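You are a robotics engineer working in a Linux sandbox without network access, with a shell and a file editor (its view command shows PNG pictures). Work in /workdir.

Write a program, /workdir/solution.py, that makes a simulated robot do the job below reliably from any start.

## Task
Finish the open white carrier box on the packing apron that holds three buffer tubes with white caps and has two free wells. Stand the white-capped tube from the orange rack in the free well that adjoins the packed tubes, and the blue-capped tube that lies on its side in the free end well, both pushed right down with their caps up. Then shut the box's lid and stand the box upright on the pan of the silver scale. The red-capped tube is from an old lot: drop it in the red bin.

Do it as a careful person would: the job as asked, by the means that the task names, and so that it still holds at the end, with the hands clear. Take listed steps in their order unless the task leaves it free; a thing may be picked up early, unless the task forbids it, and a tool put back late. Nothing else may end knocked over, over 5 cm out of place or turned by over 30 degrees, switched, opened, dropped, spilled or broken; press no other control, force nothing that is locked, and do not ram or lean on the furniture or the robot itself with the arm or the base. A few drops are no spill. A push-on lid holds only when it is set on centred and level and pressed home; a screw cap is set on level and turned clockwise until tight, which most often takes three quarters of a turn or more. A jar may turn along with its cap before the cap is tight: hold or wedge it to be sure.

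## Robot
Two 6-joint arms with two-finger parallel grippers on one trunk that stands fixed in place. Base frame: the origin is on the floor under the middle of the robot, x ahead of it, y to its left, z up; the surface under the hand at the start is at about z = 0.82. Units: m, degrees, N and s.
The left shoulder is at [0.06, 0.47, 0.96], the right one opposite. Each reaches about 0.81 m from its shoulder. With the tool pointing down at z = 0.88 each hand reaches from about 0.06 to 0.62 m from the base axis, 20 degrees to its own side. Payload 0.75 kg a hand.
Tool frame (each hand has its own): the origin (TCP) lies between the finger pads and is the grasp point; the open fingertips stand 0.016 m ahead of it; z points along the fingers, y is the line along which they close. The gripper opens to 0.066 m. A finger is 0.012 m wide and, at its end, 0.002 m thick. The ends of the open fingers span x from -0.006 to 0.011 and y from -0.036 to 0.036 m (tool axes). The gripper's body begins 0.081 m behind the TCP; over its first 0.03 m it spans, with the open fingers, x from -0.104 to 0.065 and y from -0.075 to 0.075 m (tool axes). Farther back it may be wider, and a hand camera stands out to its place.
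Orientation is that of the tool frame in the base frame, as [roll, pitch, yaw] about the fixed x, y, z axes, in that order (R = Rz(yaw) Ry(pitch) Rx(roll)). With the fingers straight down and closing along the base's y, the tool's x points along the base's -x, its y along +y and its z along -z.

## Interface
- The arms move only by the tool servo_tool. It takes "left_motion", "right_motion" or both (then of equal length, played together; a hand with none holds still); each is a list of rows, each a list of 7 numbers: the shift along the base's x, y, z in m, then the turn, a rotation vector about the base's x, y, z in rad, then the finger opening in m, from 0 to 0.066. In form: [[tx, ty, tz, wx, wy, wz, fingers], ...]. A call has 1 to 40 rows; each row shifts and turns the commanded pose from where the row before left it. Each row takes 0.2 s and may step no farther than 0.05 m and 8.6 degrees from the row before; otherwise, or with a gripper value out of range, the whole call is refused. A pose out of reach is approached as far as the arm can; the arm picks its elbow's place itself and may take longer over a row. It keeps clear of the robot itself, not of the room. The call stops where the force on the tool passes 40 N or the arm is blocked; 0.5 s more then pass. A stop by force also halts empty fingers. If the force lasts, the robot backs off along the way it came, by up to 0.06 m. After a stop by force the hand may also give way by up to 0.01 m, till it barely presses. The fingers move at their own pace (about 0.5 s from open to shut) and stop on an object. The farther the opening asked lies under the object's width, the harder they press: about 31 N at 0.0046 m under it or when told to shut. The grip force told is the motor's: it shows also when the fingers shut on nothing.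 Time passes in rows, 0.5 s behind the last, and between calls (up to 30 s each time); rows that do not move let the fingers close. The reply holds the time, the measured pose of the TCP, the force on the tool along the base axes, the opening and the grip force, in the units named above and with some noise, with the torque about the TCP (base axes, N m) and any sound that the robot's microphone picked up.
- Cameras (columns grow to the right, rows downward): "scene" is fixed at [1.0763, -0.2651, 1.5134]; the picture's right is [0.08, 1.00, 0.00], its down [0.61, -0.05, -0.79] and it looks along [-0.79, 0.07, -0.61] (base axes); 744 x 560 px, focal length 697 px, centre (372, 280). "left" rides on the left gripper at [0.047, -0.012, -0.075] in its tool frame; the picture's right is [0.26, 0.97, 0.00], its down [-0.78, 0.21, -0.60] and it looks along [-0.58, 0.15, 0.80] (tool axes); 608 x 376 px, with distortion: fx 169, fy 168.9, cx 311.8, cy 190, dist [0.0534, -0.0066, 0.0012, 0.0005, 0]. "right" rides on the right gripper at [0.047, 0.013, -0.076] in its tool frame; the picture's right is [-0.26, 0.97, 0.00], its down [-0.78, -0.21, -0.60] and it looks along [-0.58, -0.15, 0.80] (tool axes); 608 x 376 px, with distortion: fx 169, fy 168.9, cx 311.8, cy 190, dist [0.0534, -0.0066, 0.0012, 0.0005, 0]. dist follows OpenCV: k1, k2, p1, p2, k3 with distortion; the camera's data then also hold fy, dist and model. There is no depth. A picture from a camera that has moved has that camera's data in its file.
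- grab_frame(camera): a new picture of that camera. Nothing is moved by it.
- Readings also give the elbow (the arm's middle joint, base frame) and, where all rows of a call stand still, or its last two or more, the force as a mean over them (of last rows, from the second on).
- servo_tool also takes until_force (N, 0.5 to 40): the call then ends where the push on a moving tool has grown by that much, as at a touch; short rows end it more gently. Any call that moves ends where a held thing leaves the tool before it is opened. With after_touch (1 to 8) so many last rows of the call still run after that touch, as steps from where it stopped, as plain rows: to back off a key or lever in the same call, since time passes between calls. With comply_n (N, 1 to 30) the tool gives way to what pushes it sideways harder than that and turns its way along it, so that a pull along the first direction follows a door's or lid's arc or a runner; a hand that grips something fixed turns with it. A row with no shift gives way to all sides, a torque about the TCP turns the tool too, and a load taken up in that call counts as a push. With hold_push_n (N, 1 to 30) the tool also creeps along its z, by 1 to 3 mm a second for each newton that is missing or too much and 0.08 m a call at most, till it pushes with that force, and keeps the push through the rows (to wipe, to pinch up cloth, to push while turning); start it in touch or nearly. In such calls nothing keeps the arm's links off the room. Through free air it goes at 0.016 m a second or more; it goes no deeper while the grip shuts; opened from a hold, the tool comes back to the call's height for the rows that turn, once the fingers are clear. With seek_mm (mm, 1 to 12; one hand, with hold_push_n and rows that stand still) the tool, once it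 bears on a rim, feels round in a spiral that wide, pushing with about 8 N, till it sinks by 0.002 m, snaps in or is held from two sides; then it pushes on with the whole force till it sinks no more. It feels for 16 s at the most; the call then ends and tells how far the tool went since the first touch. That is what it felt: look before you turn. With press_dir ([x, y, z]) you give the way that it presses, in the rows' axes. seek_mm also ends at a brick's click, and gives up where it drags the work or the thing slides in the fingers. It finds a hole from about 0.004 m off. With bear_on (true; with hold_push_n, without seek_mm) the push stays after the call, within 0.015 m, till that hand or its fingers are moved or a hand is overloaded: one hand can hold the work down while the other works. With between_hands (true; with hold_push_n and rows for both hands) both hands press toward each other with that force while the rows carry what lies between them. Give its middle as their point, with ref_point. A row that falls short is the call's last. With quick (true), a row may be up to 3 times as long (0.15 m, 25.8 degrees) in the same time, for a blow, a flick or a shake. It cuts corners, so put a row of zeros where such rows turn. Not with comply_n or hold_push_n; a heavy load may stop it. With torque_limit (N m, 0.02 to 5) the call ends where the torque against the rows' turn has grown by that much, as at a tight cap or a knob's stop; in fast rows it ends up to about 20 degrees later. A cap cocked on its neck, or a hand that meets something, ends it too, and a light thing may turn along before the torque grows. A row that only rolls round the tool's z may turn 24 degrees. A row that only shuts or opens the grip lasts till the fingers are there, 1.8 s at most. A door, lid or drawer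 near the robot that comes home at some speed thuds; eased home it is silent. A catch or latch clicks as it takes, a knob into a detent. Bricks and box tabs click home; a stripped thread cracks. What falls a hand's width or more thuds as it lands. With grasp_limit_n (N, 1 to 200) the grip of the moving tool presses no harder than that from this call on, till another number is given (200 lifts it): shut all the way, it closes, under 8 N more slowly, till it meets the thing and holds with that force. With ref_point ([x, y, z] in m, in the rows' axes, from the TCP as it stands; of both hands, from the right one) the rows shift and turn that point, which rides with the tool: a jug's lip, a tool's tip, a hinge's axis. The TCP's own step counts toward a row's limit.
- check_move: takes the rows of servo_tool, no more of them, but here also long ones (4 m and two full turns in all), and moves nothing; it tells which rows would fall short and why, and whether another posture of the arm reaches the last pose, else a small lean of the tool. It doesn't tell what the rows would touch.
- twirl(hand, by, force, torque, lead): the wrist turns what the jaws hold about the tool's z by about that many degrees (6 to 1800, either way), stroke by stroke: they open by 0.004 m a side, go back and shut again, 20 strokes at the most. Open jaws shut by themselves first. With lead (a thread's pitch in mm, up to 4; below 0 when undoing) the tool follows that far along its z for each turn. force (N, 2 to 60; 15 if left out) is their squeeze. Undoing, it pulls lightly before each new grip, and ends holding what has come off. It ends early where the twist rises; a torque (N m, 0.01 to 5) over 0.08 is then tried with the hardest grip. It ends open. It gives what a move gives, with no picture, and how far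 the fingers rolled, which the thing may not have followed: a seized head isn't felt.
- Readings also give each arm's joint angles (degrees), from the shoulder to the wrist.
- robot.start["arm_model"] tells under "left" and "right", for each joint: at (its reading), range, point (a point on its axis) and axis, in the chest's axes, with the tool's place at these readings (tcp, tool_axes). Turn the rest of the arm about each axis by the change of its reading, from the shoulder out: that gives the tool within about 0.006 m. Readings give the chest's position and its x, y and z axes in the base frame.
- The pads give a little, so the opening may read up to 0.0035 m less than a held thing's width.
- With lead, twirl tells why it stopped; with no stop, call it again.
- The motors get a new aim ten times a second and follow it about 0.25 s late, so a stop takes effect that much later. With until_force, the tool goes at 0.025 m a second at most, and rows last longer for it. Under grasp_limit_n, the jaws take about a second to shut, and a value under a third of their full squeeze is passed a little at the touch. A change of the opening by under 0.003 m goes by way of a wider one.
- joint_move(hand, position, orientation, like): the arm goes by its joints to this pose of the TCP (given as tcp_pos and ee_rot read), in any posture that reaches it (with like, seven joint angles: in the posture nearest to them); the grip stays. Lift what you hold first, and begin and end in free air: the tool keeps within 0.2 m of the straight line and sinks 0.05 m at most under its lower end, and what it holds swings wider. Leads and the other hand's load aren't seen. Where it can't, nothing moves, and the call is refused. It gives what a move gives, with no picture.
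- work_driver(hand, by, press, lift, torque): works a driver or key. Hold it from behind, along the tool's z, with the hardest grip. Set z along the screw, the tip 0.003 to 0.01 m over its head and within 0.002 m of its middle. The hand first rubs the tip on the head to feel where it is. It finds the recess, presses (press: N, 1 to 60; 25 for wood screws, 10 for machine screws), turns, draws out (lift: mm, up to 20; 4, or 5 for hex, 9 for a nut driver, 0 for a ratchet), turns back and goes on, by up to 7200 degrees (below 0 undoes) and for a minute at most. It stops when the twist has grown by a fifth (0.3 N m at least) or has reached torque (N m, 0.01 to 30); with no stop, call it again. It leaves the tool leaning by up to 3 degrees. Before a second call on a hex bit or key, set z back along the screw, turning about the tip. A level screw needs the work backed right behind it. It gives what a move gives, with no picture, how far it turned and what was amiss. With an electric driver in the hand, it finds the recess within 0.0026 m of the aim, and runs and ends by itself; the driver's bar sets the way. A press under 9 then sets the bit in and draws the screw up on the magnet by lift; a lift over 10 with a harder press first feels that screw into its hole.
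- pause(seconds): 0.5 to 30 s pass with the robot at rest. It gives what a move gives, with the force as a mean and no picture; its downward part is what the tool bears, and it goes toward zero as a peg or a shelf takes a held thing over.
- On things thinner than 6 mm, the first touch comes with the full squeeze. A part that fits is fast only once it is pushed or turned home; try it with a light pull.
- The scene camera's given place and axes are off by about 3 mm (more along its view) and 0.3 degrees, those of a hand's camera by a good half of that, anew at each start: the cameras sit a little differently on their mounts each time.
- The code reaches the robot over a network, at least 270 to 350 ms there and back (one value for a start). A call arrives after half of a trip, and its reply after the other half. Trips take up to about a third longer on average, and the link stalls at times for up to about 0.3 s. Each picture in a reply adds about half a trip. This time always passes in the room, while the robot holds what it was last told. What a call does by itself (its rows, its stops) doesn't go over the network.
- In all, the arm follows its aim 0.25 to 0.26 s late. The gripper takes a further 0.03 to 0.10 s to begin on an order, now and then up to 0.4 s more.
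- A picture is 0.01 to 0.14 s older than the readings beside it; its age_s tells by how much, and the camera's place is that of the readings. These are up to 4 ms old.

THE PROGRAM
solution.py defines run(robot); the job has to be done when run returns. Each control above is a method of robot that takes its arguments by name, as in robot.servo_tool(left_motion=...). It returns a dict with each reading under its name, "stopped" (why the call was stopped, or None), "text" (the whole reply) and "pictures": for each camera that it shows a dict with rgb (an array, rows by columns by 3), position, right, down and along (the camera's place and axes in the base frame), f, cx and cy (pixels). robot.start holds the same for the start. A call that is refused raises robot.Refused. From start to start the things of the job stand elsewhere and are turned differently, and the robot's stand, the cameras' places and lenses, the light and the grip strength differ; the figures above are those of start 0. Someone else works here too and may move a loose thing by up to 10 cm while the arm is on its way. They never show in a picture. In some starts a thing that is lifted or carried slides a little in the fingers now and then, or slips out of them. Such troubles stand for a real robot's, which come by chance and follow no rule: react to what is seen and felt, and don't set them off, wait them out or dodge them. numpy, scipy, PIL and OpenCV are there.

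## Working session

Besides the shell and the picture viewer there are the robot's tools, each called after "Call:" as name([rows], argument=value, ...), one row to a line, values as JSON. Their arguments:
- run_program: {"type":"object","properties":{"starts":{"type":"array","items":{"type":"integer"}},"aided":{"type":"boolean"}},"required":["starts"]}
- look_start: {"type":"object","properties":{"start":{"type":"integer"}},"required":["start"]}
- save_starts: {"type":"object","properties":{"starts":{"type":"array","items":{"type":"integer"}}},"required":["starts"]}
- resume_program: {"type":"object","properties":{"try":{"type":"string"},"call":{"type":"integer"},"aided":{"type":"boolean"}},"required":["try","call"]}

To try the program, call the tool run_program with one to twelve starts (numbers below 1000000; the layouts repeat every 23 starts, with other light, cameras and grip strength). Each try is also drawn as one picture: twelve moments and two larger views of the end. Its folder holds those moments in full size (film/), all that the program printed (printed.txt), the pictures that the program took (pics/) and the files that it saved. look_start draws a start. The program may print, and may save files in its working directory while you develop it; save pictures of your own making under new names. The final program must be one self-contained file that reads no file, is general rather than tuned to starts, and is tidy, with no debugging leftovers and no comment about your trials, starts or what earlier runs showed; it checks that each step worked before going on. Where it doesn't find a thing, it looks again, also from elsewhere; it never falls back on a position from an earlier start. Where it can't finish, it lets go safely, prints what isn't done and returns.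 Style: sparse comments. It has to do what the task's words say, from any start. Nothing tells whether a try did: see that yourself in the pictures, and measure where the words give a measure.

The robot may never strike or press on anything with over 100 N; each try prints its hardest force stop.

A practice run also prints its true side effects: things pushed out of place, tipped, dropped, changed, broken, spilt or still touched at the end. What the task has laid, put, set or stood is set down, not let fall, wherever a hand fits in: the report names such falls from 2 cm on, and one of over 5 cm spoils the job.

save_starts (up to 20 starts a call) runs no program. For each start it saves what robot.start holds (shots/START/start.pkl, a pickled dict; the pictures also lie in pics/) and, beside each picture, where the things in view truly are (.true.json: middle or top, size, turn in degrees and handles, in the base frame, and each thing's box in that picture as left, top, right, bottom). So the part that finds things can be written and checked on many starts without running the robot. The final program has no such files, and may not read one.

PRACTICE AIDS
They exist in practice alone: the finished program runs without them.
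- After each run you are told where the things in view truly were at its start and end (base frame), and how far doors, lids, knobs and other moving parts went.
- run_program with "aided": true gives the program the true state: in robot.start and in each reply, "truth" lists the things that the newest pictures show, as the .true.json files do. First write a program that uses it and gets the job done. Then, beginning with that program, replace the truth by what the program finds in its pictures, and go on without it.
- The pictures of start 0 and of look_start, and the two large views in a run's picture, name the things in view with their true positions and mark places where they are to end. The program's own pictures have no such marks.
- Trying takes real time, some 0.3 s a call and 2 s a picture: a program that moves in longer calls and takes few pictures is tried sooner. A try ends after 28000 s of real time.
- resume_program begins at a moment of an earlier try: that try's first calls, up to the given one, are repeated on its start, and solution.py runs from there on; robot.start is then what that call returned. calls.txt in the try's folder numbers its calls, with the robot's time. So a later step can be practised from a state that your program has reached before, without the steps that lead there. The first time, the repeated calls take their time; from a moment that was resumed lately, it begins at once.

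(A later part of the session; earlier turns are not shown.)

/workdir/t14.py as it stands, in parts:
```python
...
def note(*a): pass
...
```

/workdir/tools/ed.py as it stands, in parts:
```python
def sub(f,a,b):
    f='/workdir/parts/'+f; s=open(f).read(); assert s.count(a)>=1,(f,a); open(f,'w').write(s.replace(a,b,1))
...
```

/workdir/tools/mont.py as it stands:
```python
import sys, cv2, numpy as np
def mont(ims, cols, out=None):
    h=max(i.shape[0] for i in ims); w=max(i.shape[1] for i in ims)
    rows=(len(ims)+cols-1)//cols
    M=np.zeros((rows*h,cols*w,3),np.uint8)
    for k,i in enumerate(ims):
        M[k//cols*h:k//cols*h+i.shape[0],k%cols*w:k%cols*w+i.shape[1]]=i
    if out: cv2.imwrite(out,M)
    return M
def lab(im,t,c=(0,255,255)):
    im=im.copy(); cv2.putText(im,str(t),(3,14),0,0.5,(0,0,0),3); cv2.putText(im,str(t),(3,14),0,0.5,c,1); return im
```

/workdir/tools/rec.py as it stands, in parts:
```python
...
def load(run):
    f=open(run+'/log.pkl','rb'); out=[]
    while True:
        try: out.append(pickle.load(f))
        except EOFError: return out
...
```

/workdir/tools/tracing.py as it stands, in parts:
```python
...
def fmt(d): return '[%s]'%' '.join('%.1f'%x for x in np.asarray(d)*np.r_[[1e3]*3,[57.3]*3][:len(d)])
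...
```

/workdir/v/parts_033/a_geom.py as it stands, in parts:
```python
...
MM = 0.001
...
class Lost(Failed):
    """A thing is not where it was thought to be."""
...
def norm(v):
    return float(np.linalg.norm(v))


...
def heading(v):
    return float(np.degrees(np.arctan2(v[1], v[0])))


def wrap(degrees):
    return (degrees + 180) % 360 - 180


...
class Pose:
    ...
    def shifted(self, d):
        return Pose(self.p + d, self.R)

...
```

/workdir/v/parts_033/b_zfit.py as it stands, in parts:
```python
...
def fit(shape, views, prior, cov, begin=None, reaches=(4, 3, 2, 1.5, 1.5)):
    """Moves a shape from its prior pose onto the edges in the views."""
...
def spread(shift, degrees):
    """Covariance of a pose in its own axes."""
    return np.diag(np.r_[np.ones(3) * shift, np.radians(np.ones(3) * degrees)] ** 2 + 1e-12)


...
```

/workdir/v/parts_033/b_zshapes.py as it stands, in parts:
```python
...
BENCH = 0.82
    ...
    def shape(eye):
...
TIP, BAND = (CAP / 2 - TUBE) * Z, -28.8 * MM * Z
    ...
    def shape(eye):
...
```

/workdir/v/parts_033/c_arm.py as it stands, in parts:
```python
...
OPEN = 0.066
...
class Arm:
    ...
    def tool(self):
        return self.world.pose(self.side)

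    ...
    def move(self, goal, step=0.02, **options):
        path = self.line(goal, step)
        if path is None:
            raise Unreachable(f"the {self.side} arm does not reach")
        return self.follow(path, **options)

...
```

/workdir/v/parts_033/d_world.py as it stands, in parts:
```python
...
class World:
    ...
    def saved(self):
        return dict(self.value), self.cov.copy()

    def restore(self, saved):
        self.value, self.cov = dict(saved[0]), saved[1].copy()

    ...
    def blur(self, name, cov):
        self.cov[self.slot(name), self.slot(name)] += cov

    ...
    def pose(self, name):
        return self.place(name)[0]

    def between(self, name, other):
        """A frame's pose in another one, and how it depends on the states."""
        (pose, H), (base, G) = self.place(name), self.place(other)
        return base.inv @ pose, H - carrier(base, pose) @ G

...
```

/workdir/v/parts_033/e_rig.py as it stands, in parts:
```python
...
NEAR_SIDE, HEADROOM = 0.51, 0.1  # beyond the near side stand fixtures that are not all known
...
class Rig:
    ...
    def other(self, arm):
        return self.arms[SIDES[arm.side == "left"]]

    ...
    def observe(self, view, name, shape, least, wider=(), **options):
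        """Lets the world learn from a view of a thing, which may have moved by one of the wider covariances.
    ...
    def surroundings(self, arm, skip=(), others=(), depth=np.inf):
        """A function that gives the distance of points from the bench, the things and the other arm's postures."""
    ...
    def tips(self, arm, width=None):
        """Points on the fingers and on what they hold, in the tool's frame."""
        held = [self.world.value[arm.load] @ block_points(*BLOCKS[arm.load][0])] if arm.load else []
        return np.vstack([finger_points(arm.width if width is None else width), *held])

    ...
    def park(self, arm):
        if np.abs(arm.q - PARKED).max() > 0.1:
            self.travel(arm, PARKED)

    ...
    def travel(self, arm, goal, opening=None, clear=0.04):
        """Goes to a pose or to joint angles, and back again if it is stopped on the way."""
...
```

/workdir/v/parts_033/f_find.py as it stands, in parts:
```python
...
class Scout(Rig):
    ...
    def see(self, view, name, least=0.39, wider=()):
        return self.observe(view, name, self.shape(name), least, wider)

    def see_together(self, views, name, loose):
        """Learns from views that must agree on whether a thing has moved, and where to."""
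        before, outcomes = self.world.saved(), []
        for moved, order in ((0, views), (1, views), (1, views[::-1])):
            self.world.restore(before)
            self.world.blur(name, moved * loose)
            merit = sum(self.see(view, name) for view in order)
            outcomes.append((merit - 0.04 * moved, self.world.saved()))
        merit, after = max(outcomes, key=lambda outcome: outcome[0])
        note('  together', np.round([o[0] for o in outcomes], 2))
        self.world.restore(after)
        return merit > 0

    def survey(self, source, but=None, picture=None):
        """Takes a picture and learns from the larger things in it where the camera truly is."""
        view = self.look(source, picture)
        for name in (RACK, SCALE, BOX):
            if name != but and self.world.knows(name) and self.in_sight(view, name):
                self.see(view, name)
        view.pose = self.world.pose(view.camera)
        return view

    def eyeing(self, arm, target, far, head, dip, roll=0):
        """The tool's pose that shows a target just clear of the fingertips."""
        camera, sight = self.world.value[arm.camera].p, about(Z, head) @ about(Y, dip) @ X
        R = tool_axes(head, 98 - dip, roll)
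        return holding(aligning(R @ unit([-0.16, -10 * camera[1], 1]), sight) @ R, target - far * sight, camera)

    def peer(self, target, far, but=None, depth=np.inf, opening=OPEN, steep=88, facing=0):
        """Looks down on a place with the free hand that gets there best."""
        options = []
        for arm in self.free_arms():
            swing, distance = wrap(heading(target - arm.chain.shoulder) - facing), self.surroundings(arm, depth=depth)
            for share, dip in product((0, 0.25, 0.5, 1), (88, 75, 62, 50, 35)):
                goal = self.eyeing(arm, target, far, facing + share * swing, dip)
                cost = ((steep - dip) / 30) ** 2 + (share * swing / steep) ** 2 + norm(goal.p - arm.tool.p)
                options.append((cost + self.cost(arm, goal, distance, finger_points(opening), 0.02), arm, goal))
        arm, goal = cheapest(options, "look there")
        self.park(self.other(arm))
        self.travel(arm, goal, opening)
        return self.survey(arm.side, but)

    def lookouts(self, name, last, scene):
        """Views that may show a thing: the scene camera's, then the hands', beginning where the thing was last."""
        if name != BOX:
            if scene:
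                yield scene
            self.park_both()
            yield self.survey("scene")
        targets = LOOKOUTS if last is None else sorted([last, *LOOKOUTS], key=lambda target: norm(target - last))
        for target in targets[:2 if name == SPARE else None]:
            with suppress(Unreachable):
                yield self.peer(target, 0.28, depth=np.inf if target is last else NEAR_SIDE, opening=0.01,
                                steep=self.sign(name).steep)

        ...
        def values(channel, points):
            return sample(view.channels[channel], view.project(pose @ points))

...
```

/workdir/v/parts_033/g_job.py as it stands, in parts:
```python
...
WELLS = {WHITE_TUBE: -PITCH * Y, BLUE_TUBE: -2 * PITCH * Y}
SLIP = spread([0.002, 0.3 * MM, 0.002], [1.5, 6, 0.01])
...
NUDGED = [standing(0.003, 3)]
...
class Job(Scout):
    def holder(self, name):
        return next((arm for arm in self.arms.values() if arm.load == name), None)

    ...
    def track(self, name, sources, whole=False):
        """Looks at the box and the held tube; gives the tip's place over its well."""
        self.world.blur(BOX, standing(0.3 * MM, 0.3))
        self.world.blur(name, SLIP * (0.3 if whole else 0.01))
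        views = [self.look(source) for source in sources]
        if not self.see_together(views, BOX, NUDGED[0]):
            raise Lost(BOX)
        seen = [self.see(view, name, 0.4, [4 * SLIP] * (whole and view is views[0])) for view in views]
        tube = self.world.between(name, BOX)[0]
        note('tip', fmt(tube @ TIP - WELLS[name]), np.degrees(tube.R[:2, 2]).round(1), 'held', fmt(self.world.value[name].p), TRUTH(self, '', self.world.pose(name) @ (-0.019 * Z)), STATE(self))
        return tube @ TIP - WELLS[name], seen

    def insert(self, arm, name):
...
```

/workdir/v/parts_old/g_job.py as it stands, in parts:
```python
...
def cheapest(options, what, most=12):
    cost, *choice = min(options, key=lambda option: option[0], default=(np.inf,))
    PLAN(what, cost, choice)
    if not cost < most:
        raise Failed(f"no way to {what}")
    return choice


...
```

```bash
cd /workdir && for d in runs/032* runs/034*; do echo "== $d"; awk '/PLAN watch/{w=1;n=0;print} /^IN after/{w=0; print} w && /see .* (blue|white) /{ if(n++<4) print}' $d/notes.txt; done | cut -c1-100
```

```text
== runs/032_start100
PLAN watch the box 0.84 ['', -80, 50, -135, 0.2]
  see 27 l white 0.72/0.72 n42 [-1.0 0.1 -0.2 -0.1 -0.5 -0.0]  
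  see 27 r white 0.78/0.77 n51 [0.2 -0.1 0.4 0.0 0.1 0.0]  
  see 30 l white 0.80/0.80 n40 [-0.4 0.1 0.0 -0.0 -0.4 -0.0]  
  see 30 r white 0.91/0.91 n42 [-0.0 -0.1 0.1 0.1 0.0 0.0]  
IN after 1
PLAN watch the box 0.84 ['', -100, 50, 135, 0.2]
  see 68 l blue 0.72/0.71 n58 [1.8 -0.1 -0.3 -0.0 -2.3 0.1]  
  see 68 r blue 0.72/0.72 n51 [-0.2 -0.1 0.2 -0.1 0.1 -0.0]  
  see 71 l blue 0.80/0.80 n50 [0.0 -0.0 0.0 -0.0 0.1 0.0]  
  see 71 r blue 0.78/0.78 n37 [0.0 -0.1 0.0 -0.0 0.0 -0.0]  
IN after 1
== runs/032_start101
PLAN watch the box 0.44 ['', -100, 50, -135, 0.16]
  see 29 l white 0.96/0.96 n46 [-1.5 0.2 0.0 0.1 -2.1 -0.1]  
  see 29 r white 0.77/0.77 n50 [0.1 -0.0 0.1 -0.1 0.1 0.0]  
  see 32 l white 0.94/0.94 n43 [-0.0 0.1 -0.1 0.0 -0.3 0.0]  
  see 32 r white 0.85/0.85 n38 [-0.0 -0.0 0.1 -0.1 0.1 0.0]  
IN after 1
PLAN watch the box 0.50 ['', -80, 50, -135, 0.16]
  see 70 l blue 0.60/0.60 n42 [-2.4 -0.1 -0.4 -0.7 -1.7 -0.0] wide 
  see 70 r blue 0.86/0.86 n51 [-0.0 0.1 0.5 0.8 -0.1 -0.0]  
  see 73 l blue 0.77/0.77 n40 [0.0 0.1 -0.1 0.1 -0.2 0.0]  
  see 73 r blue 0.81/0.81 n36 [0.1 0.0 -0.1 0.0 -0.0 -0.0]  
IN after 1
== runs/032_start102
PLAN watch the box 0.46 ['', -100, 50, -135, 0.16]
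  see 25 l white 0.86/0.85 n47 [-1.7 0.3 -0.1 0.0 -1.1 -0.0]  
  see 25 r white 0.70/0.69 n51 [0.3 -0.1 0.7 -0.1 0.1 0.0]  
  see 28 l white 0.81/0.80 n44 [-0.2 0.2 -0.1 0.0 -0.4 0.0]  
  see 28 r white 0.77/0.76 n40 [-0.0 -0.1 0.1 -0.2 0.1 0.0]  
IN after 1
PLAN watch the box 0.57 ['', -80, 50, -135, 0.16]
  see 66 l blue 0.56/0.55 n45 [-1.3 -0.0 0.0 -0.1 -2.4 -0.1]  
  see 66 r blue 0.74/0.74 n50 [-0.3 0.0 0.1 -0.2 0.2 0.0]  
  see 69 l blue 0.74/0.74 n40 [0.0 0.0 -0.1 0.0 0.0 0.0]  
  see 69 r blue 0.76/0.76 n35 [-0.0 -0.0 0.2 -0.1 0.0 0.0]  
IN after 1
== runs/032_start103
PLAN watch the box 0.45 ['', -100, 50, -135, 0.16]
  see 66 l white 0.82/0.81 n42 [-2.0 0.3 0.2 -0.2 -1.0 -0.0]  
  see 66 r white 0.70/0.70 n48 [0.0 -0.1 0.2 -0.1 0.1 0.0]  
  see 69 l white 0.81/0.80 n40 [-0.2 0.2 -0.2 0.0 -0.9 0.0]  
  see 69 r white 0.79/0.78 n38 [0.1 -0.1 0.3 -0.1 0.1 0.0]  
IN after 1
PLAN watch the box 0.63 ['', -80, 50, -135, 0.16]
  see 117 l blue 0.53/0.53 n42 [-2.2 -0.0 -0.3 -0.4 -2.0 -0.0] wide 
  see 117 r blue 0.87/0.87 n50 [-0.1 -0.0 0.6 0.6 0.0 0.0]  
  see 120 l blue 0.66/0.66 n39 [0.3 0.1 -0.1 0.1 -0.2 0.0]  
  see 120 r blue 0.81/0.81 n37 [0.0 -0.0 0.0 -0.1 0.0 0.0]  
IN after 1
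== runs/032_start104
PLAN watch the box 0.44 ['', -100, 50, -135, 0.16]
  see 25 l white 0.90/0.90 n46 [-1.2 0.1 -0.2 -0.1 -1.8 -0.0]  
  see 25 r white 0.66/0.66 n52 [0.2 -0.1 0.6 -0.0 0.2 0.0]  
  see 28 l white 0.86/0.86 n44 [-0.1 0.1 -0.1 -0.1 -0.4 0.0]  
  see 28 r white 0.73/0.73 n44 [-0.0 -0.1 0.1 -0.1 0.2 0.0]  
IN after 1
PLAN watch the box 0.52 ['', -80, 50, -135, 0.16]
  see 68 l blue 0.70/0.70 n43 [-1.5 -0.0 -0.0 -0.1 -1.0 -0.1]  
  see 68 r blue 0.81/0.81 n51 [-0.1 0.0 0.3 0.3 -0.0 -0.0]  
  see 71 l blue 0.76/0.76 n41 [0.0 0.0 -0.1 0.1 -0.2 0.0]  
  see 71 r blue 0.71/0.71 n36 [-0.1 0.0 0.2 -0.0 0.0 0.0]  
IN after 1
== runs/032_start105
PLAN watch the box 0.56 ['', -100, 50, -135, 0.16]
  see 25 l white 0.83/0.83 n49 [-1.0 0.2 0.0 0.2 -0.5 -0.0]  
  see 25 r white 0.79/0.79 n52 [0.2 -0.0 0.3 -0.0 -0.0 0.0]  
  see 28 l white 0.84/0.83 n46 [-0.2 0.3 -0.2 0.1 -0.5 0.0]  
  see 28 r white 0.83/0.83 n52 [-0.0 -0.1 0.1 -0.1 0.1 0.0]  
IN after 1
PLAN watch the box 0.67 ['', -100, 50, 180, 0.16]
  see 71 l blue 0.71/0.70 n56 [1.8 -0.0 -0.4 0.5 -2.6 0.1]  
  see 71 r blue 0.75/0.75 n50 [-0.3 -0.1 -0.2 -0.5 0.2 -0.0]  
  see 74 l blue 0.68/0.68 n52 [0.3 -0.1 0.1 -0.0 -0.7 0.0]  
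  see 74 r blue 0.73/0.73 n37 [-0.0 -0.0 0.1 -0.2 0.1 -0.0]  
IN after 1
== runs/032_start106
PLAN watch the box 0.76 ['', -80, 50, -135, 0.16]
  see 25 l white 0.80/0.80 n45 [-1.5 0.1 0.1 0.3 -1.5 -0.0]  
  see 25 r white 0.86/0.86 n52 [0.2 -0.1 0.3 -0.2 0.1 0.0]  
  see 28 l white 0.79/0.79 n43 [-0.0 0.2 -0.1 0.1 -0.1 0.0]  
  see 28 r white 0.97/0.97 n43 [-0.1 -0.1 0.0 -0.1 0.2 0.0]  
IN after 1
PLAN watch the box 0.85 ['', -80, 50, 180, 0.2]
  see 79 l blue 0.61/0.61 n40 [-0.2 0.0 -0.1 0.0 -1.0 -0.0]  
  see 79 r blue 0.71/0.71 n51 [-0.3 -0.1 0.1 0.2 0.3 -0.0]  
  see 82 l blue 0.75/0.75 n41 [0.1 -0.0 0.1 -0.1 -0.5 0.0]  
  see 82 r blue 0.79/0.79 n36 [-0.1 0.0 0.2 0.2 -0.0 -0.0]  
IN after 1
== runs/032_start107
PLAN watch the box 0.60 ['', -80, 50, -135, 0.16]
  see 25 l white 0.87/0.86 n43 [-1.8 0.1 0.1 0.1 -1.3 -0.1]  
  see 25 r white 0.77/0.77 n52 [0.0 0.0 0.1 0.0 0.3 -0.0]  
  see 28 l white 0.77/0.77 n41 [-0.1 0.0 0.0 0.1 -0.2 0.0]  
  see 28 r white 0.90/0.90 n42 [0.0 0.0 0.1 -0.1 -0.0 0.0]  
IN after 1
PLAN watch the box 0.54 ['', -80, 50, -135, 0.16]
  see 68 l blue 0.63/0.63 n42 [-1.4 -0.1 -0.1 0.2 -2.1 -0.0] wide 
  see 68 r blue 0.85/0.85 n50 [-0.1 0.1 0.3 -0.0 0.4 -0.0]  
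  see 71 l blue 0.70/0.70 n40 [0.0 0.0 -0.1 0.1 0.2 -0.0]  
  see 71 r blue 0.78/0.78 n35 [-0.0 -0.0 -0.1 -0.0 -0.1 0.0]  
IN after 1
== runs/032_start108
PLAN watch the box 0.45 ['', -100, 50, -135, 0.16]
  see 26 l white 0.91/0.90 n47 [-1.6 0.0 1.0 -0.1 -2.9 -0.1]  
  see 26 r white 0.78/0.78 n52 [-0.1 -0.1 -0.0 -0.3 0.5 -0.0]  
  see 29 l white 0.93/0.93 n45 [-0.1 -0.1 0.1 0.1 -0.6 0.0]  
  see 29 r white 0.88/0.88 n44 [-0.0 -0.1 0.1 -0.2 0.2 0.0]  
IN after 1
PLAN watch the box 0.46 ['', -80, 50, -135, 0.16]
  see 70 l blue 0.65/0.64 n43 [-4.2 0.0 -2.3 0.4 -2.7 -0.0] wide 
  see 70 r blue 0.79/0.79 n53 [-0.3 0.0 0.8 0.5 0.0 0.0]  
  see 73 l blue 0.67/0.67 n42 [-0.1 -0.0 0.0 0.0 0.3 -0.0]  
  see 73 r blue 0.81/0.80 n37 [-0.1 -0.0 0.1 -0.1 0.0 0.0]  
IN after 1
== runs/032_start109
PLAN watch the box 0.59 ['', -100, 50, -135, 0.16]
  see 27 l white 0.94/0.94 n45 [-1.4 0.2 0.0 0.2 -1.4 -0.0]  
  see 27 r white 0.78/0.77 n52 [0.2 -0.1 0.2 -0.2 0.2 0.0]  
  see 30 l white 0.87/0.87 n43 [-0.1 0.2 -0.1 0.1 -0.3 0.0]  
  see 30 r white 0.91/0.91 n43 [-0.0 -0.1 0.1 -0.1 0.2 0.0]  
IN after 1
PLAN watch the box 0.52 ['', -80, 50, -135, 0.16]
  see 93 l blue 0.75/0.73 n44 [-2.8 0.1 0.1 0.1 -3.3 -0.1]  
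  see 93 r blue 0.86/0.86 n51 [0.0 -0.2 0.1 -0.1 0.1 0.0]  
  see 96 l blue 0.77/0.77 n41 [-0.1 0.1 -0.1 0.1 -0.2 0.0]  
  see 96 r blue 0.86/0.84 n41 [-0.1 -0.2 -0.6 -0.6 0.1 0.0]  
IN after 1
== runs/034_start112
PLAN watch the box 1.81 ['', 80, 37, 180, 0.26]
  see 29 r white 0.61/0.61 n39 [-1.1 -0.0 0.3 0.0 -0.3 -0.0]  
  see 29 l white 0.81/0.81 n46 [0.0 0.0 0.2 -0.2 0.2 -0.0]  
  see 32 r white 0.65/0.65 n39 [-0.2 -0.1 -0.1 -0.0 0.0 0.0]  
  see 32 l white 0.81/0.81 n38 [-0.1 0.0 0.1 -0.1 0.1 -0.0]  
IN after 1
PLAN watch the box 1.87 ['', 60, 37, 135, 0.26]
  see 80 r blue 0.68/0.68 n41 [-0.1 -0.1 -0.6 -0.0 1.2 -0.0]  
  see 80 l blue 0.75/0.75 n53 [-0.1 -0.0 0.2 0.2 0.4 -0.0]  
  see 83 r blue 0.59/0.59 n32 [-0.1 -0.1 -0.2 -0.0 -0.3 -0.0]  
  see 83 l blue 0.65/0.65 n37 [-0.0 0.0 -0.0 0.1 0.0 -0.0]  
IN after 1
== runs/034_start135
PLAN watch the box 1.77 ['', 80, 37, 135, 0.26]
  see 28 r white 0.69/0.69 n41 [-0.2 -0.0 -0.4 -0.1 0.1 0.0]  
  see 28 l white 0.80/0.80 n50 [0.1 0.1 0.3 0.0 -0.1 -0.0]  
  see 31 r white 0.77/0.77 n39 [-0.5 -0.2 -0.2 -0.1 -0.1 0.0]  
  see 31 l white 0.93/0.93 n36 [0.0 0.0 0.1 -0.0 0.1 -0.0]  
IN after 1
PLAN watch the box 1.86 ['', 60, 37, 135, 0.26]
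  see 73 r blue 0.66/0.65 n38 [-5.1 0.1 1.0 0.3 0.0 -0.0] wide 
  see 73 l blue 0.61/0.60 n51 [0.7 -0.3 -0.5 -1.0 0.7 0.0]  
  see 76 r blue 0.68/0.67 n35 [-3.9 0.1 1.7 0.0 0.8 0.0] wide 
  see 76 l blue 0.57/0.56 n48 [-0.2 -0.3 -0.8 -0.0 -0.7 0.0]  
== runs/034_start158
PLAN watch the box 1.67 ['', 80, 37, 135, 0.26]
  see 28 r white 0.70/0.69 n42 [-3.5 -0.1 -0.6 -0.0 -4.1 -0.0] wide 
  see 28 l white 0.77/0.76 n48 [1.7 0.1 1.4 -0.3 2.7 -0.0]  
  see 31 r white 0.67/0.67 n39 [0.2 -0.1 -0.2 -0.1 0.0 -0.0]  
  see 31 l white 0.88/0.88 n41 [0.2 -0.0 0.1 0.3 0.2 -0.0]  
IN after 1
PLAN watch the box 1.56 ['', 80, 37, 180, 0.26]
  see 119 r blue 0.79/0.79 n43 [0.6 0.0 0.2 -0.0 -0.2 0.0]  
  see 119 l blue 0.85/0.84 n52 [-0.2 0.1 -0.3 0.3 0.1 -0.0]  
  see 122 r blue 0.83/0.82 n36 [0.6 0.2 0.2 0.0 0.1 0.0]  
  see 122 l blue 0.83/0.83 n39 [-0.1 0.1 0.0 0.1 -0.1 0.0]  
IN after 1
```

```bash
cd /workdir && cat tools/rec.py && cat > tools/alt.py <<'EOF'
"""Replays a run with the old program and rates alternatives at each whole tracking."""
import sys,os,tempfile,glob; sys.path.insert(0,'/workdir/tools')
from rec import load
import numpy as np
run=os.path.abspath(sys.argv[1]); L=load(run)
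src=''.join(open(f).read() for f in sorted(glob.glob('/workdir/v/parts_033/*.py')))+open('/workdir/tools/tracing.py').read()
os.chdir(tempfile.mkdtemp()); G={}; exec(compile(src,'s','exec'),G)
globals().update({k:v for k,v in G.items() if not k.startswith('__') and k!='run'})
class End(BaseException): pass
class R:
    start=L[0][2]; Refused=Exception; n=0; truth=None
    def __getattr__(s,name):
        def f(**kw):
            R.n+=1
            if R.n>=len(L) or L[R.n][0]!=name: print('diverged',R.n); raise End
            return L[R.n][2]
        return f
G['TRACE']=G['HUNT']=G['note']=lambda *a:None
G['RECORD']=lambda r:r
old=G['Job'].see_together
def together(self,views,name,loose):
    r=old(self,views,name,loose)
    f=sys._getframe(1).f_locals
    if f.get('whole'):
        tube=f['name']; before=self.world.saved(); t0=self.world.pose(tube); out=[]
        for moved,order in ((0,views),(0,views[::-1]),(1,views),(1,views[::-1])):
            self.world.restore(before); self.world.blur(tube,moved*4*SLIP)
            m={v.camera:self.observe(v,tube,self.shape(tube),0.4)+0.4 for v in order}
            fin=[]
            for v in views:
                v.pose=self.world.pose(v.camera); p=self.world.pose(tube)
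                fin.append(fit(self.shape(tube),[v],p,spread(0.1*MM,0.15),reaches=(1.5,)).score)
            t=self.world.between(tube,BOX)[0]
            out.append('%d %.2f %.2f>%.2f %.2f tip %s'%(moved,*[m[v.camera] for v in views],*fin,fmt((t@TIP-WELLS[tube])[:2])))
        self.world.restore(before)
        print(run[-12:],R.n,tube[:4],' | '.join(out),flush=True)
    return r
G['Job'].see_together=together
def stop(self): raise End
G['Job'].shut=stop
try: G['run'](R())
except End: pass
EOF
nproc; ls -d runs/032* runs/034* | OMP_NUM_THREADS=1 timeout 550 xargs -P 6 -n 1 python tools/alt.py 2>&1 | sort | cut -c1-200
```

```text
import pickle, numpy as np
np.set_printoptions(suppress=True,linewidth=170,precision=4)
class Rec:
    def __init__(s,robot):
        s._r=robot; s.start=robot.start; s.Refused=robot.Refused; s.truth=robot.start.get('truth')
        s.f=open('log.pkl','wb'); s.put(('start',{},robot.start)); s.n=0
    def put(s,x): pickle.dump(x,s.f); s.f.flush()
    def __getattr__(s,n):
        def f(**kw):
            r=getattr(s._r,n)(**kw); s.put((n,kw,r)); s.n+=1
            if r.get('truth'): s.truth=r['truth']
            return r
        return f
def load(run):
    f=open(run+'/log.pkl','rb'); out=[]
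    while True:
        try: out.append(pickle.load(f))
        except EOFError: return out
_log=[]
def note(*a):
    if not _log: _log.append(open('notes.txt','w'))
    print(*a,file=_log[0],flush=True)
2
034_start112 29 whit 0 0.61 0.81>0.60 0.81 tip [-0.8 0.1] | 0 0.60 0.80>0.60 0.81 tip [-0.8 0.1] | 1 0.69 0.45>0.74 0.44 tip [-0.2 1.1] | 1 0.45 0.81>0.46 0.79 tip [0.3 0.5]
034_start112 80 blue 0 0.68 0.75>0.66 0.74 tip [-1.2 0.7] | 0 0.46 0.75>0.44 0.72 tip [-3.0 0.1] | 1 0.62 0.67>0.66 0.64 tip [-5.8 -1.0] | 1 0.64 0.76>0.64 0.76 tip [-3.7 -0.7]
034_start135 28 whit 0 0.69 0.80>0.68 0.79 tip [-0.7 -1.0] | 0 0.68 0.80>0.68 0.79 tip [-0.7 -1.0] | 1 0.73 0.79>0.67 0.78 tip [-0.9 -1.2] | 1 0.68 0.82>0.68 0.81 tip [-0.7 -1.0]
034_start135 73 blue 0 0.59 0.86>0.58 0.86 tip [1.3 -0.2] | 0 0.58 0.86>0.58 0.85 tip [1.3 -0.1] | 1 0.65 0.60>0.62 0.58 tip [-4.1 -2.6] | 1 0.44 0.86>0.47 0.82 tip [0.1 -0.5]
034_start135 76 blue 0 0.49 0.56>0.46 0.55 tip [-3.5 -1.4] | 0 0.47 0.65>0.46 0.64 tip [3.1 1.2] | 1 0.67 0.56>0.66 0.57 tip [-3.9 -1.7] | 1 0.49 0.76>0.49 0.69 tip [5.1 2.0]
034_start135 79 blue 0 0.62 0.59>0.60 0.59 tip [-0.3 0.6] | 0 0.40 0.68>0.33 0.69 tip [4.6 2.2] | 1 0.66 0.59>0.66 0.58 tip [-4.5 -1.2] | 1 0.50 0.78>0.49 0.76 tip [7.9 4.0]
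034_start158 119 blue 0 0.79 0.84>0.79 0.84 tip [0.3 -0.2] | 0 0.79 0.85>0.78 0.84 tip [0.2 -0.2] | 1 0.76 0.83>0.79 0.83 tip [0.2 -0.0] | 1 0.76 0.88>0.74 0.79 tip [-0.6 -0.5]
034_start158 28 whit 0 0.58 0.78>0.59 0.77 tip [-2.2 0.1] | 0 0.57 0.78>0.58 0.77 tip [-2.1 0.2] | 1 0.69 0.76>0.62 0.75 tip [-2.3 -0.2] | 1 0.59 0.79>0.60 0.79 tip [-2.8 -0.1]
Not done ('right'): stand the white-capped tube in its well, stand the blue-capped tube in its well, shut the lid, stand the box on the scale.
Not done ('right'): stand the white-capped tube in its well, stand the blue-capped tube in its well, shut the lid, stand the box on the scale.
Not done ('right'): stand the white-capped tube in its well, stand the blue-capped tube in its well, shut the lid, stand the box on the scale.
Not done ('right'): stand the white-capped tube in its well, stand the blue-capped tube in its well, shut the lid, stand the box on the scale.
Not done ('right'): stand the white-capped tube in its well, stand the blue-capped tube in its well, shut the lid, stand the box on the scale.
Not done ('right'): stand the white-capped tube in its well, stand the blue-capped tube in its well, shut the lid, stand the box on the scale.
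Not done ('right'): stand the white-capped tube in its well, stand the blue-capped tube in its well, shut the lid, stand the box on the scale.
Not done ('right'): stand the white-capped tube in its well, stand the blue-capped tube in its well, shut the lid, stand the box on the scale.
Not done ('right'): stand the white-capped tube in its well, stand the blue-capped tube in its well, shut the lid, stand the box on the scale.
diverged 24
diverged 24
diverged 24
diverged 24
diverged 24
diverged 25
diverged 26
diverged 26
diverged 28
diverged 5
```

```bash
cd /workdir && ls runs/032_start100 runs/033_start112 v | head -80
```

```text
runs/032_start100:
calls.txt
film
film.png
hunt
hunts.pkl
log.pkl
notes.txt
pics
printed.txt
seen.pkl
solution.py
tr

runs/033_start112:
calls.txt
film
film.png
pics
printed.txt
solution.py

v:
006_start0.png
006_start3.png
007_start0.png
007_start3.png
007_start8.png
a.png
b.png
box.png
final.py
fits007.pkl
g_job_old.py
h1.txt
h2.txt
l.txt
m0.png
m12.png
o1.txt
o2.txt
parts_020
parts_022
parts_024
parts_027
parts_030
parts_031
parts_032b
parts_033
parts_old
r.txt
r1.txt
r2.txt
sol_028.py
sol_033.py
```

```bash
cd /workdir && python - <<'EOF'
s=open('tools/alt.py').read()
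s=s.replace("src=''.join(open(f).read() for f in sorted(glob.glob('/workdir/v/parts_033/*.py')))+open('/workdir/tools/tracing.py').read()","src=open(run+'/solution.py').read()")
open('tools/alt.py','w').write(s)
EOF
ls -d runs/032* | OMP_NUM_THREADS=1 timeout 570 xargs -P 2 -n 1 python tools/alt.py 2>&1 | sort | cut -c1-200
```

```text
032_start100 27 whit 0 0.72 0.77>0.69 0.79 tip [2.0 -2.0] | 0 0.69 0.79>0.69 0.77 tip [2.1 -2.0] | 1 0.75 0.77>0.71 0.77 tip [2.0 -2.0] | 1 0.70 0.78>0.69 0.77 tip [2.0 -2.0]
032_start100 68 blue 0 0.71 0.72>0.71 0.71 tip [3.2 -0.9] | 0 0.69 0.71>0.69 0.65 tip [2.9 -1.0] | 1 0.71 0.71>0.72 0.70 tip [3.3 -1.0] | 1 0.69 0.72>0.69 0.64 tip [2.9 -1.0]
032_start101 29 whit 0 0.96 0.77>0.95 0.77 tip [2.1 -0.3] | 0 0.91 0.80>0.91 0.79 tip [1.8 -0.4] | 1 0.97 0.77>0.97 0.77 tip [2.1 -0.3] | 1 0.95 0.80>0.95 0.78 tip [1.8 -0.4]
032_start101 70 blue 0 0.56 0.86>0.56 0.86 tip [0.1 0.3] | 0 0.56 0.86>0.56 0.86 tip [0.2 0.3] | 1 0.60 0.86>0.59 0.86 tip [0.1 0.3] | 1 0.59 0.86>0.59 0.86 tip [0.2 0.3]
032_start102 25 whit 0 0.85 0.69>0.82 0.66 tip [0.5 0.9] | 0 0.83 0.69>0.80 0.63 tip [1.0 1.0] | 1 0.88 0.69>0.83 0.67 tip [0.4 0.9] | 1 0.83 0.70>0.80 0.69 tip [0.4 0.8]
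032_start102 66 blue 0 0.55 0.74>0.56 0.73 tip [0.9 -0.2] | 0 0.54 0.76>0.55 0.74 tip [0.7 -0.3] | 1 0.57 0.76>0.57 0.75 tip [0.8 -0.2] | 1 0.54 0.84>0.53 0.81 tip [0.3 -0.3]
032_start103 117 blue 0 0.50 0.86>0.50 0.86 tip [-0.5 -1.5] | 0 0.49 0.85>0.49 0.86 tip [-0.5 -1.5] | 1 0.53 0.87>0.53 0.87 tip [-0.5 -1.4] | 1 0.52 0.88>0.52 0.86 tip [-0.6 -1.5]
032_start103 66 whit 0 0.81 0.70>0.81 0.67 tip [0.8 -0.3] | 0 0.79 0.70>0.79 0.69 tip [0.8 -0.3] | 1 0.86 0.69>0.85 0.68 tip [0.8 -0.3] | 1 0.83 0.74>0.82 0.73 tip [0.7 -0.3]
032_start104 25 whit 0 0.90 0.66>0.89 0.62 tip [0.1 -1.4] | 0 0.90 0.67>0.90 0.65 tip [0.4 -1.3] | 1 0.91 0.66>0.90 0.63 tip [0.1 -1.4] | 1 0.90 0.65>0.89 0.62 tip [0.0 -1.4]
032_start104 68 blue 0 0.70 0.81>0.69 0.81 tip [-0.1 -0.6] | 0 0.67 0.79>0.66 0.80 tip [-0.1 -0.6] | 1 0.72 0.82>0.69 0.82 tip [-0.3 -0.5] | 1 0.69 0.86>0.68 0.84 tip [-0.5 -0.5]
032_start105 25 whit 0 0.83 0.79>0.82 0.78 tip [1.7 -0.4] | 0 0.83 0.79>0.82 0.79 tip [1.7 -0.4] | 1 0.88 0.78>0.85 0.77 tip [1.7 -0.2] | 1 0.83 0.79>0.83 0.78 tip [1.7 -0.4]
032_start105 71 blue 0 0.70 0.75>0.69 0.72 tip [3.4 -0.3] | 0 0.66 0.79>0.66 0.75 tip [3.2 -0.4] | 1 0.74 0.71>0.70 0.70 tip [3.6 -0.3] | 1 0.67 0.78>0.67 0.75 tip [3.3 -0.4]
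032_start106 25 whit 0 0.80 0.86>0.80 0.85 tip [1.2 0.3] | 0 0.79 0.85>0.79 0.85 tip [1.2 0.2] | 1 0.83 0.85>0.81 0.84 tip [1.2 0.4] | 1 0.80 0.86>0.80 0.85 tip [1.1 0.3]
032_start106 79 blue 0 0.61 0.71>0.61 0.69 tip [-1.3 1.2] | 0 0.61 0.72>0.61 0.70 tip [-1.4 1.2] | 1 0.61 0.72>0.61 0.71 tip [-1.2 1.2] | 1 0.56 0.73>0.56 0.70 tip [-0.6 1.1]
032_start107 25 whit 0 0.86 0.77>0.87 0.77 tip [-0.1 1.8] | 0 0.86 0.78>0.86 0.78 tip [-0.1 1.7] | 1 0.88 0.77>0.88 0.77 tip [-0.2 1.8] | 1 0.87 0.78>0.88 0.76 tip [-0.1 1.8]
032_start107 68 blue 0 0.60 0.85>0.59 0.85 tip [-0.0 1.3] | 0 0.58 0.86>0.57 0.85 tip [-0.2 1.2] | 1 0.63 0.85>0.62 0.85 tip [-0.0 1.3] | 1 0.59 0.88>0.60 0.86 tip [-0.2 1.3]
032_start108 26 whit 0 0.90 0.78>0.88 0.76 tip [1.3 -0.7] | 0 0.86 0.79>0.86 0.77 tip [1.2 -0.8] | 1 0.92 0.77>0.90 0.77 tip [1.3 -0.8] | 1 0.89 0.81>0.89 0.78 tip [1.2 -0.9]
032_start108 70 blue 0 0.47 0.74>0.50 0.72 tip [-1.6 -0.6] | 0 0.49 0.68>0.49 0.71 tip [-1.6 -0.6] | 1 0.64 0.79>0.64 0.78 tip [-1.4 -0.3] | 1 0.63 0.77>0.62 0.79 tip [-1.5 -0.3]
032_start109 27 whit 0 0.94 0.77>0.92 0.77 tip [1.6 -2.0] | 0 0.92 0.77>0.91 0.77 tip [1.6 -2.0] | 1 0.96 0.77>0.94 0.76 tip [1.6 -1.9] | 1 0.93 0.77>0.93 0.77 tip [1.6 -2.0]
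```

```bash
cd /workdir && cat tools/ed.py && python - <<'EOF'
import sys; sys.path.insert(0,'tools')
from ed import *
between('f_find.py','    def see_together(','    def survey(','''    def see_together(self, views, name, loose, gain=0.04):
        """Learns from views that must agree, by a gain in merit, that a thing has moved; gives their merits."""
        before, outcomes = self.world.saved(), []
        for moved, order in ((0, views), (1, views), (1, views[::-1])):
            self.world.restore(before)
            self.world.blur(name, moved * loose)
            merits = {view: self.see(view, name) for view in order}
            outcomes.append((sum(merits.values()) - gain * moved, merits, self.world.saved()))
        _, merits, after = max(outcomes, key=lambda outcome: outcome[0])
        note('  together', name, np.round([o[0] for o in outcomes], 2))
        self.world.restore(after)
        return [merits[view] for view in views]

''')
between('f_find.py','    def peer(','    def lookouts(','''    def peer(self, target, far, but=None, depth=np.inf, opening=OPEN, steep=88, facing=0):
        """Looks down on a place with the hand that gets there best; with a loaded one only if it must."""
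        options = []
        for arm in self.arms.values():
            swing, distance = wrap(heading(target - arm.chain.shoulder) - facing), self.surroundings(arm, depth=depth)
            width, burden = (None, 5) if arm.load else (opening, 0)
            for share, dip in product((0, 0.25, 0.5, 1), (88, 75, 62, 50, 35)):
                goal = self.eyeing(arm, target, far, facing + share * swing, dip)
                cost = ((steep - dip) / 30) ** 2 + (share * swing / steep) ** 2 + norm(goal.p - arm.tool.p) + burden
                options.append((cost + self.cost(arm, goal, distance, self.tips(arm, width), 0.02), arm, goal, width))
        arm, goal, width = cheapest(options, "look there")
        self.park(self.other(arm))
        self.travel(arm, goal, width)
        return self.survey(arm.side, but)

''')
sub('g_job.py','''        if not self.see_together(views, BOX, NUDGED[0]):
            raise Lost(BOX)
        seen = [self.see(view, name, 0.4, [4 * SLIP] * (whole and view is views[0])) for view in views]
''','''        if not any(self.see_together(views, BOX, NUDGED[0])):
            arm, height = self.holder(name), (self.world.pose(name) @ TIP)[2] - BENCH
            arm.move(arm.tool.shifted((HEADROOM - height) * Z), 0.008)
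            raise Lost(BOX)
        seen = self.see_together(views, name, 4 * SLIP, 0.08) if whole else [self.see(view, name) for view in views]
''')
EOF
./build.sh exp0.py; cat exp0.py exp_ins.py exp_drop.py; sed -n '/def peer/,/def lookouts/p' parts/f_find.py | awk '{print length}' | sort -n | tail -1
```

```text
def sub(f,a,b):
    f='/workdir/parts/'+f; s=open(f).read(); assert s.count(a)>=1,(f,a); open(f,'w').write(s.replace(a,b,1))
def between(f,a,b,new):
    f='/workdir/parts/'+f; s=open(f).read(); i=s.index(a); j=len(s) if b is None else s.index(b,i); open(f,'w').write(s[:i]+new+s[j:])

import pickle
RECORD=Rec
ENTRY=[(1.2,-1.5,1),(-1,-3,.7),(0,-5,0)]
D=np.array([1,1,0])*MM
def insert(self, arm, name):
        head, = cheapest(self.ways_in(arm, name, self.world.value[name]), f"put the {name} in", 20)
        watcher = self.other(arm)
        def at(*a): return self.over_well(name, self.world.value[name], head, *a)
        self.park(watcher)
        self.travel(arm, at(0.066,0,1), clear=0.025)
        self.track(name, [arm.side])
        box, sources = self.world.pose(BOX), [arm.side, "scene"]
        postures = [q for q in (arm.q, arm.joints(at(0.024))) if q is not None]
        self.post_watcher(watcher, postures, box @ (WELLS[name] + 0.052 * Z), box.yaw + head)
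        sources = [watcher.side, arm.side]
        errs=[(0,0)]*2+[(np.cos(a)*1.0,np.sin(a)*1.0) for a in np.arange(8)*np.pi/4]+[(np.cos(a)*1.7,np.sin(a)*1.7) for a in np.arange(8)*np.pi/4]+[(0,0)]*4
        for i,e in enumerate(errs):
            e=np.r_[e,0]*MM
            if i%4==0:
                arm.move(at(0.06,0,1), 0.008); self.track(name, sources, True)
            aside=e+1.2*D
            arm.move(at(0.042,aside,1), 0.005)
            for _ in range(2):
                arm.settle(at(WELL_MOUTH + 0.0045, aside,1), np.array([0.4, 0.4, 1.2]) * MM, 4, self.world.value[name] @ TIP)
                a=self.track(name, sources)[0]
                if np.abs(a - aside)[:2].max() < 0.55 * MM: break
            b0=self.world.pose(BOX)
            tr=[]
            for s,h,sl in ENTRY:
                arm.move(at(WELL_MOUTH+h*MM,e+s*D,sl),0.0015,free=False)
                tr.append(fmt(self.world.between(name,BOX)[0]@TIP-WELLS[name]))
            b=self.track(name, sources)[0]
            note('TRIAL',name[:4],i,fmt(a-1.2*D),*tr,fmt(b),'IN' if b[2]<WELL_MOUTH-.0015 else 'stuck','box',fmt(self.world.pose(BOX).minus(b0)),STATE(self)[0])
            if i>=len(errs)-3 and b[2]<WELL_MOUTH-.0015: break
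        arm.move(at(0.019 + self.below_cap(self.world.value[name])), 0.003)
        arm.grip(0.0165)
        self.assume_in_well(name)
        arm.move(arm.tool.shifted(0.03 * Z - 0.025 * about(Z, box.yaw + head) @ X), 0.008)
Job.insert=insert
def run(robot):
    job=Job(RECORD(robot)); job.look_round()
    job.achieve(job.pack,WHITE_TUBE); job.achieve(job.pack,BLUE_TUBE)
# fault injection, development only: lets a load go part way through its first long carry
import os
_start=int(os.getcwd().split('start')[-1]) if 'start' in os.getcwd() else 0
DROPS={WHITE_TUBE:[.35,.7,.55][_start%3],RED_TUBE:.6,BLUE_TUBE:.5}
_route=Rig.route
def route(self,arm,goal,opening,clear):
    path=_route(self,arm,goal,opening,clear)
    if arm.load in DROPS:
        n=int(len(path)*DROPS.pop(arm.load)); arm.follow(path[:n]); note('FAULT drop',arm.load,arm.tool.p,self.robot.n)
        self.robot.servo_tool(**{arm.side+'_motion':[[0,0,0,0,0,0,.016]]*3})
        arm.grip(0)
        return path[n:]
    return path
Rig.route=route
note('cwd',os.getcwd())
118
```

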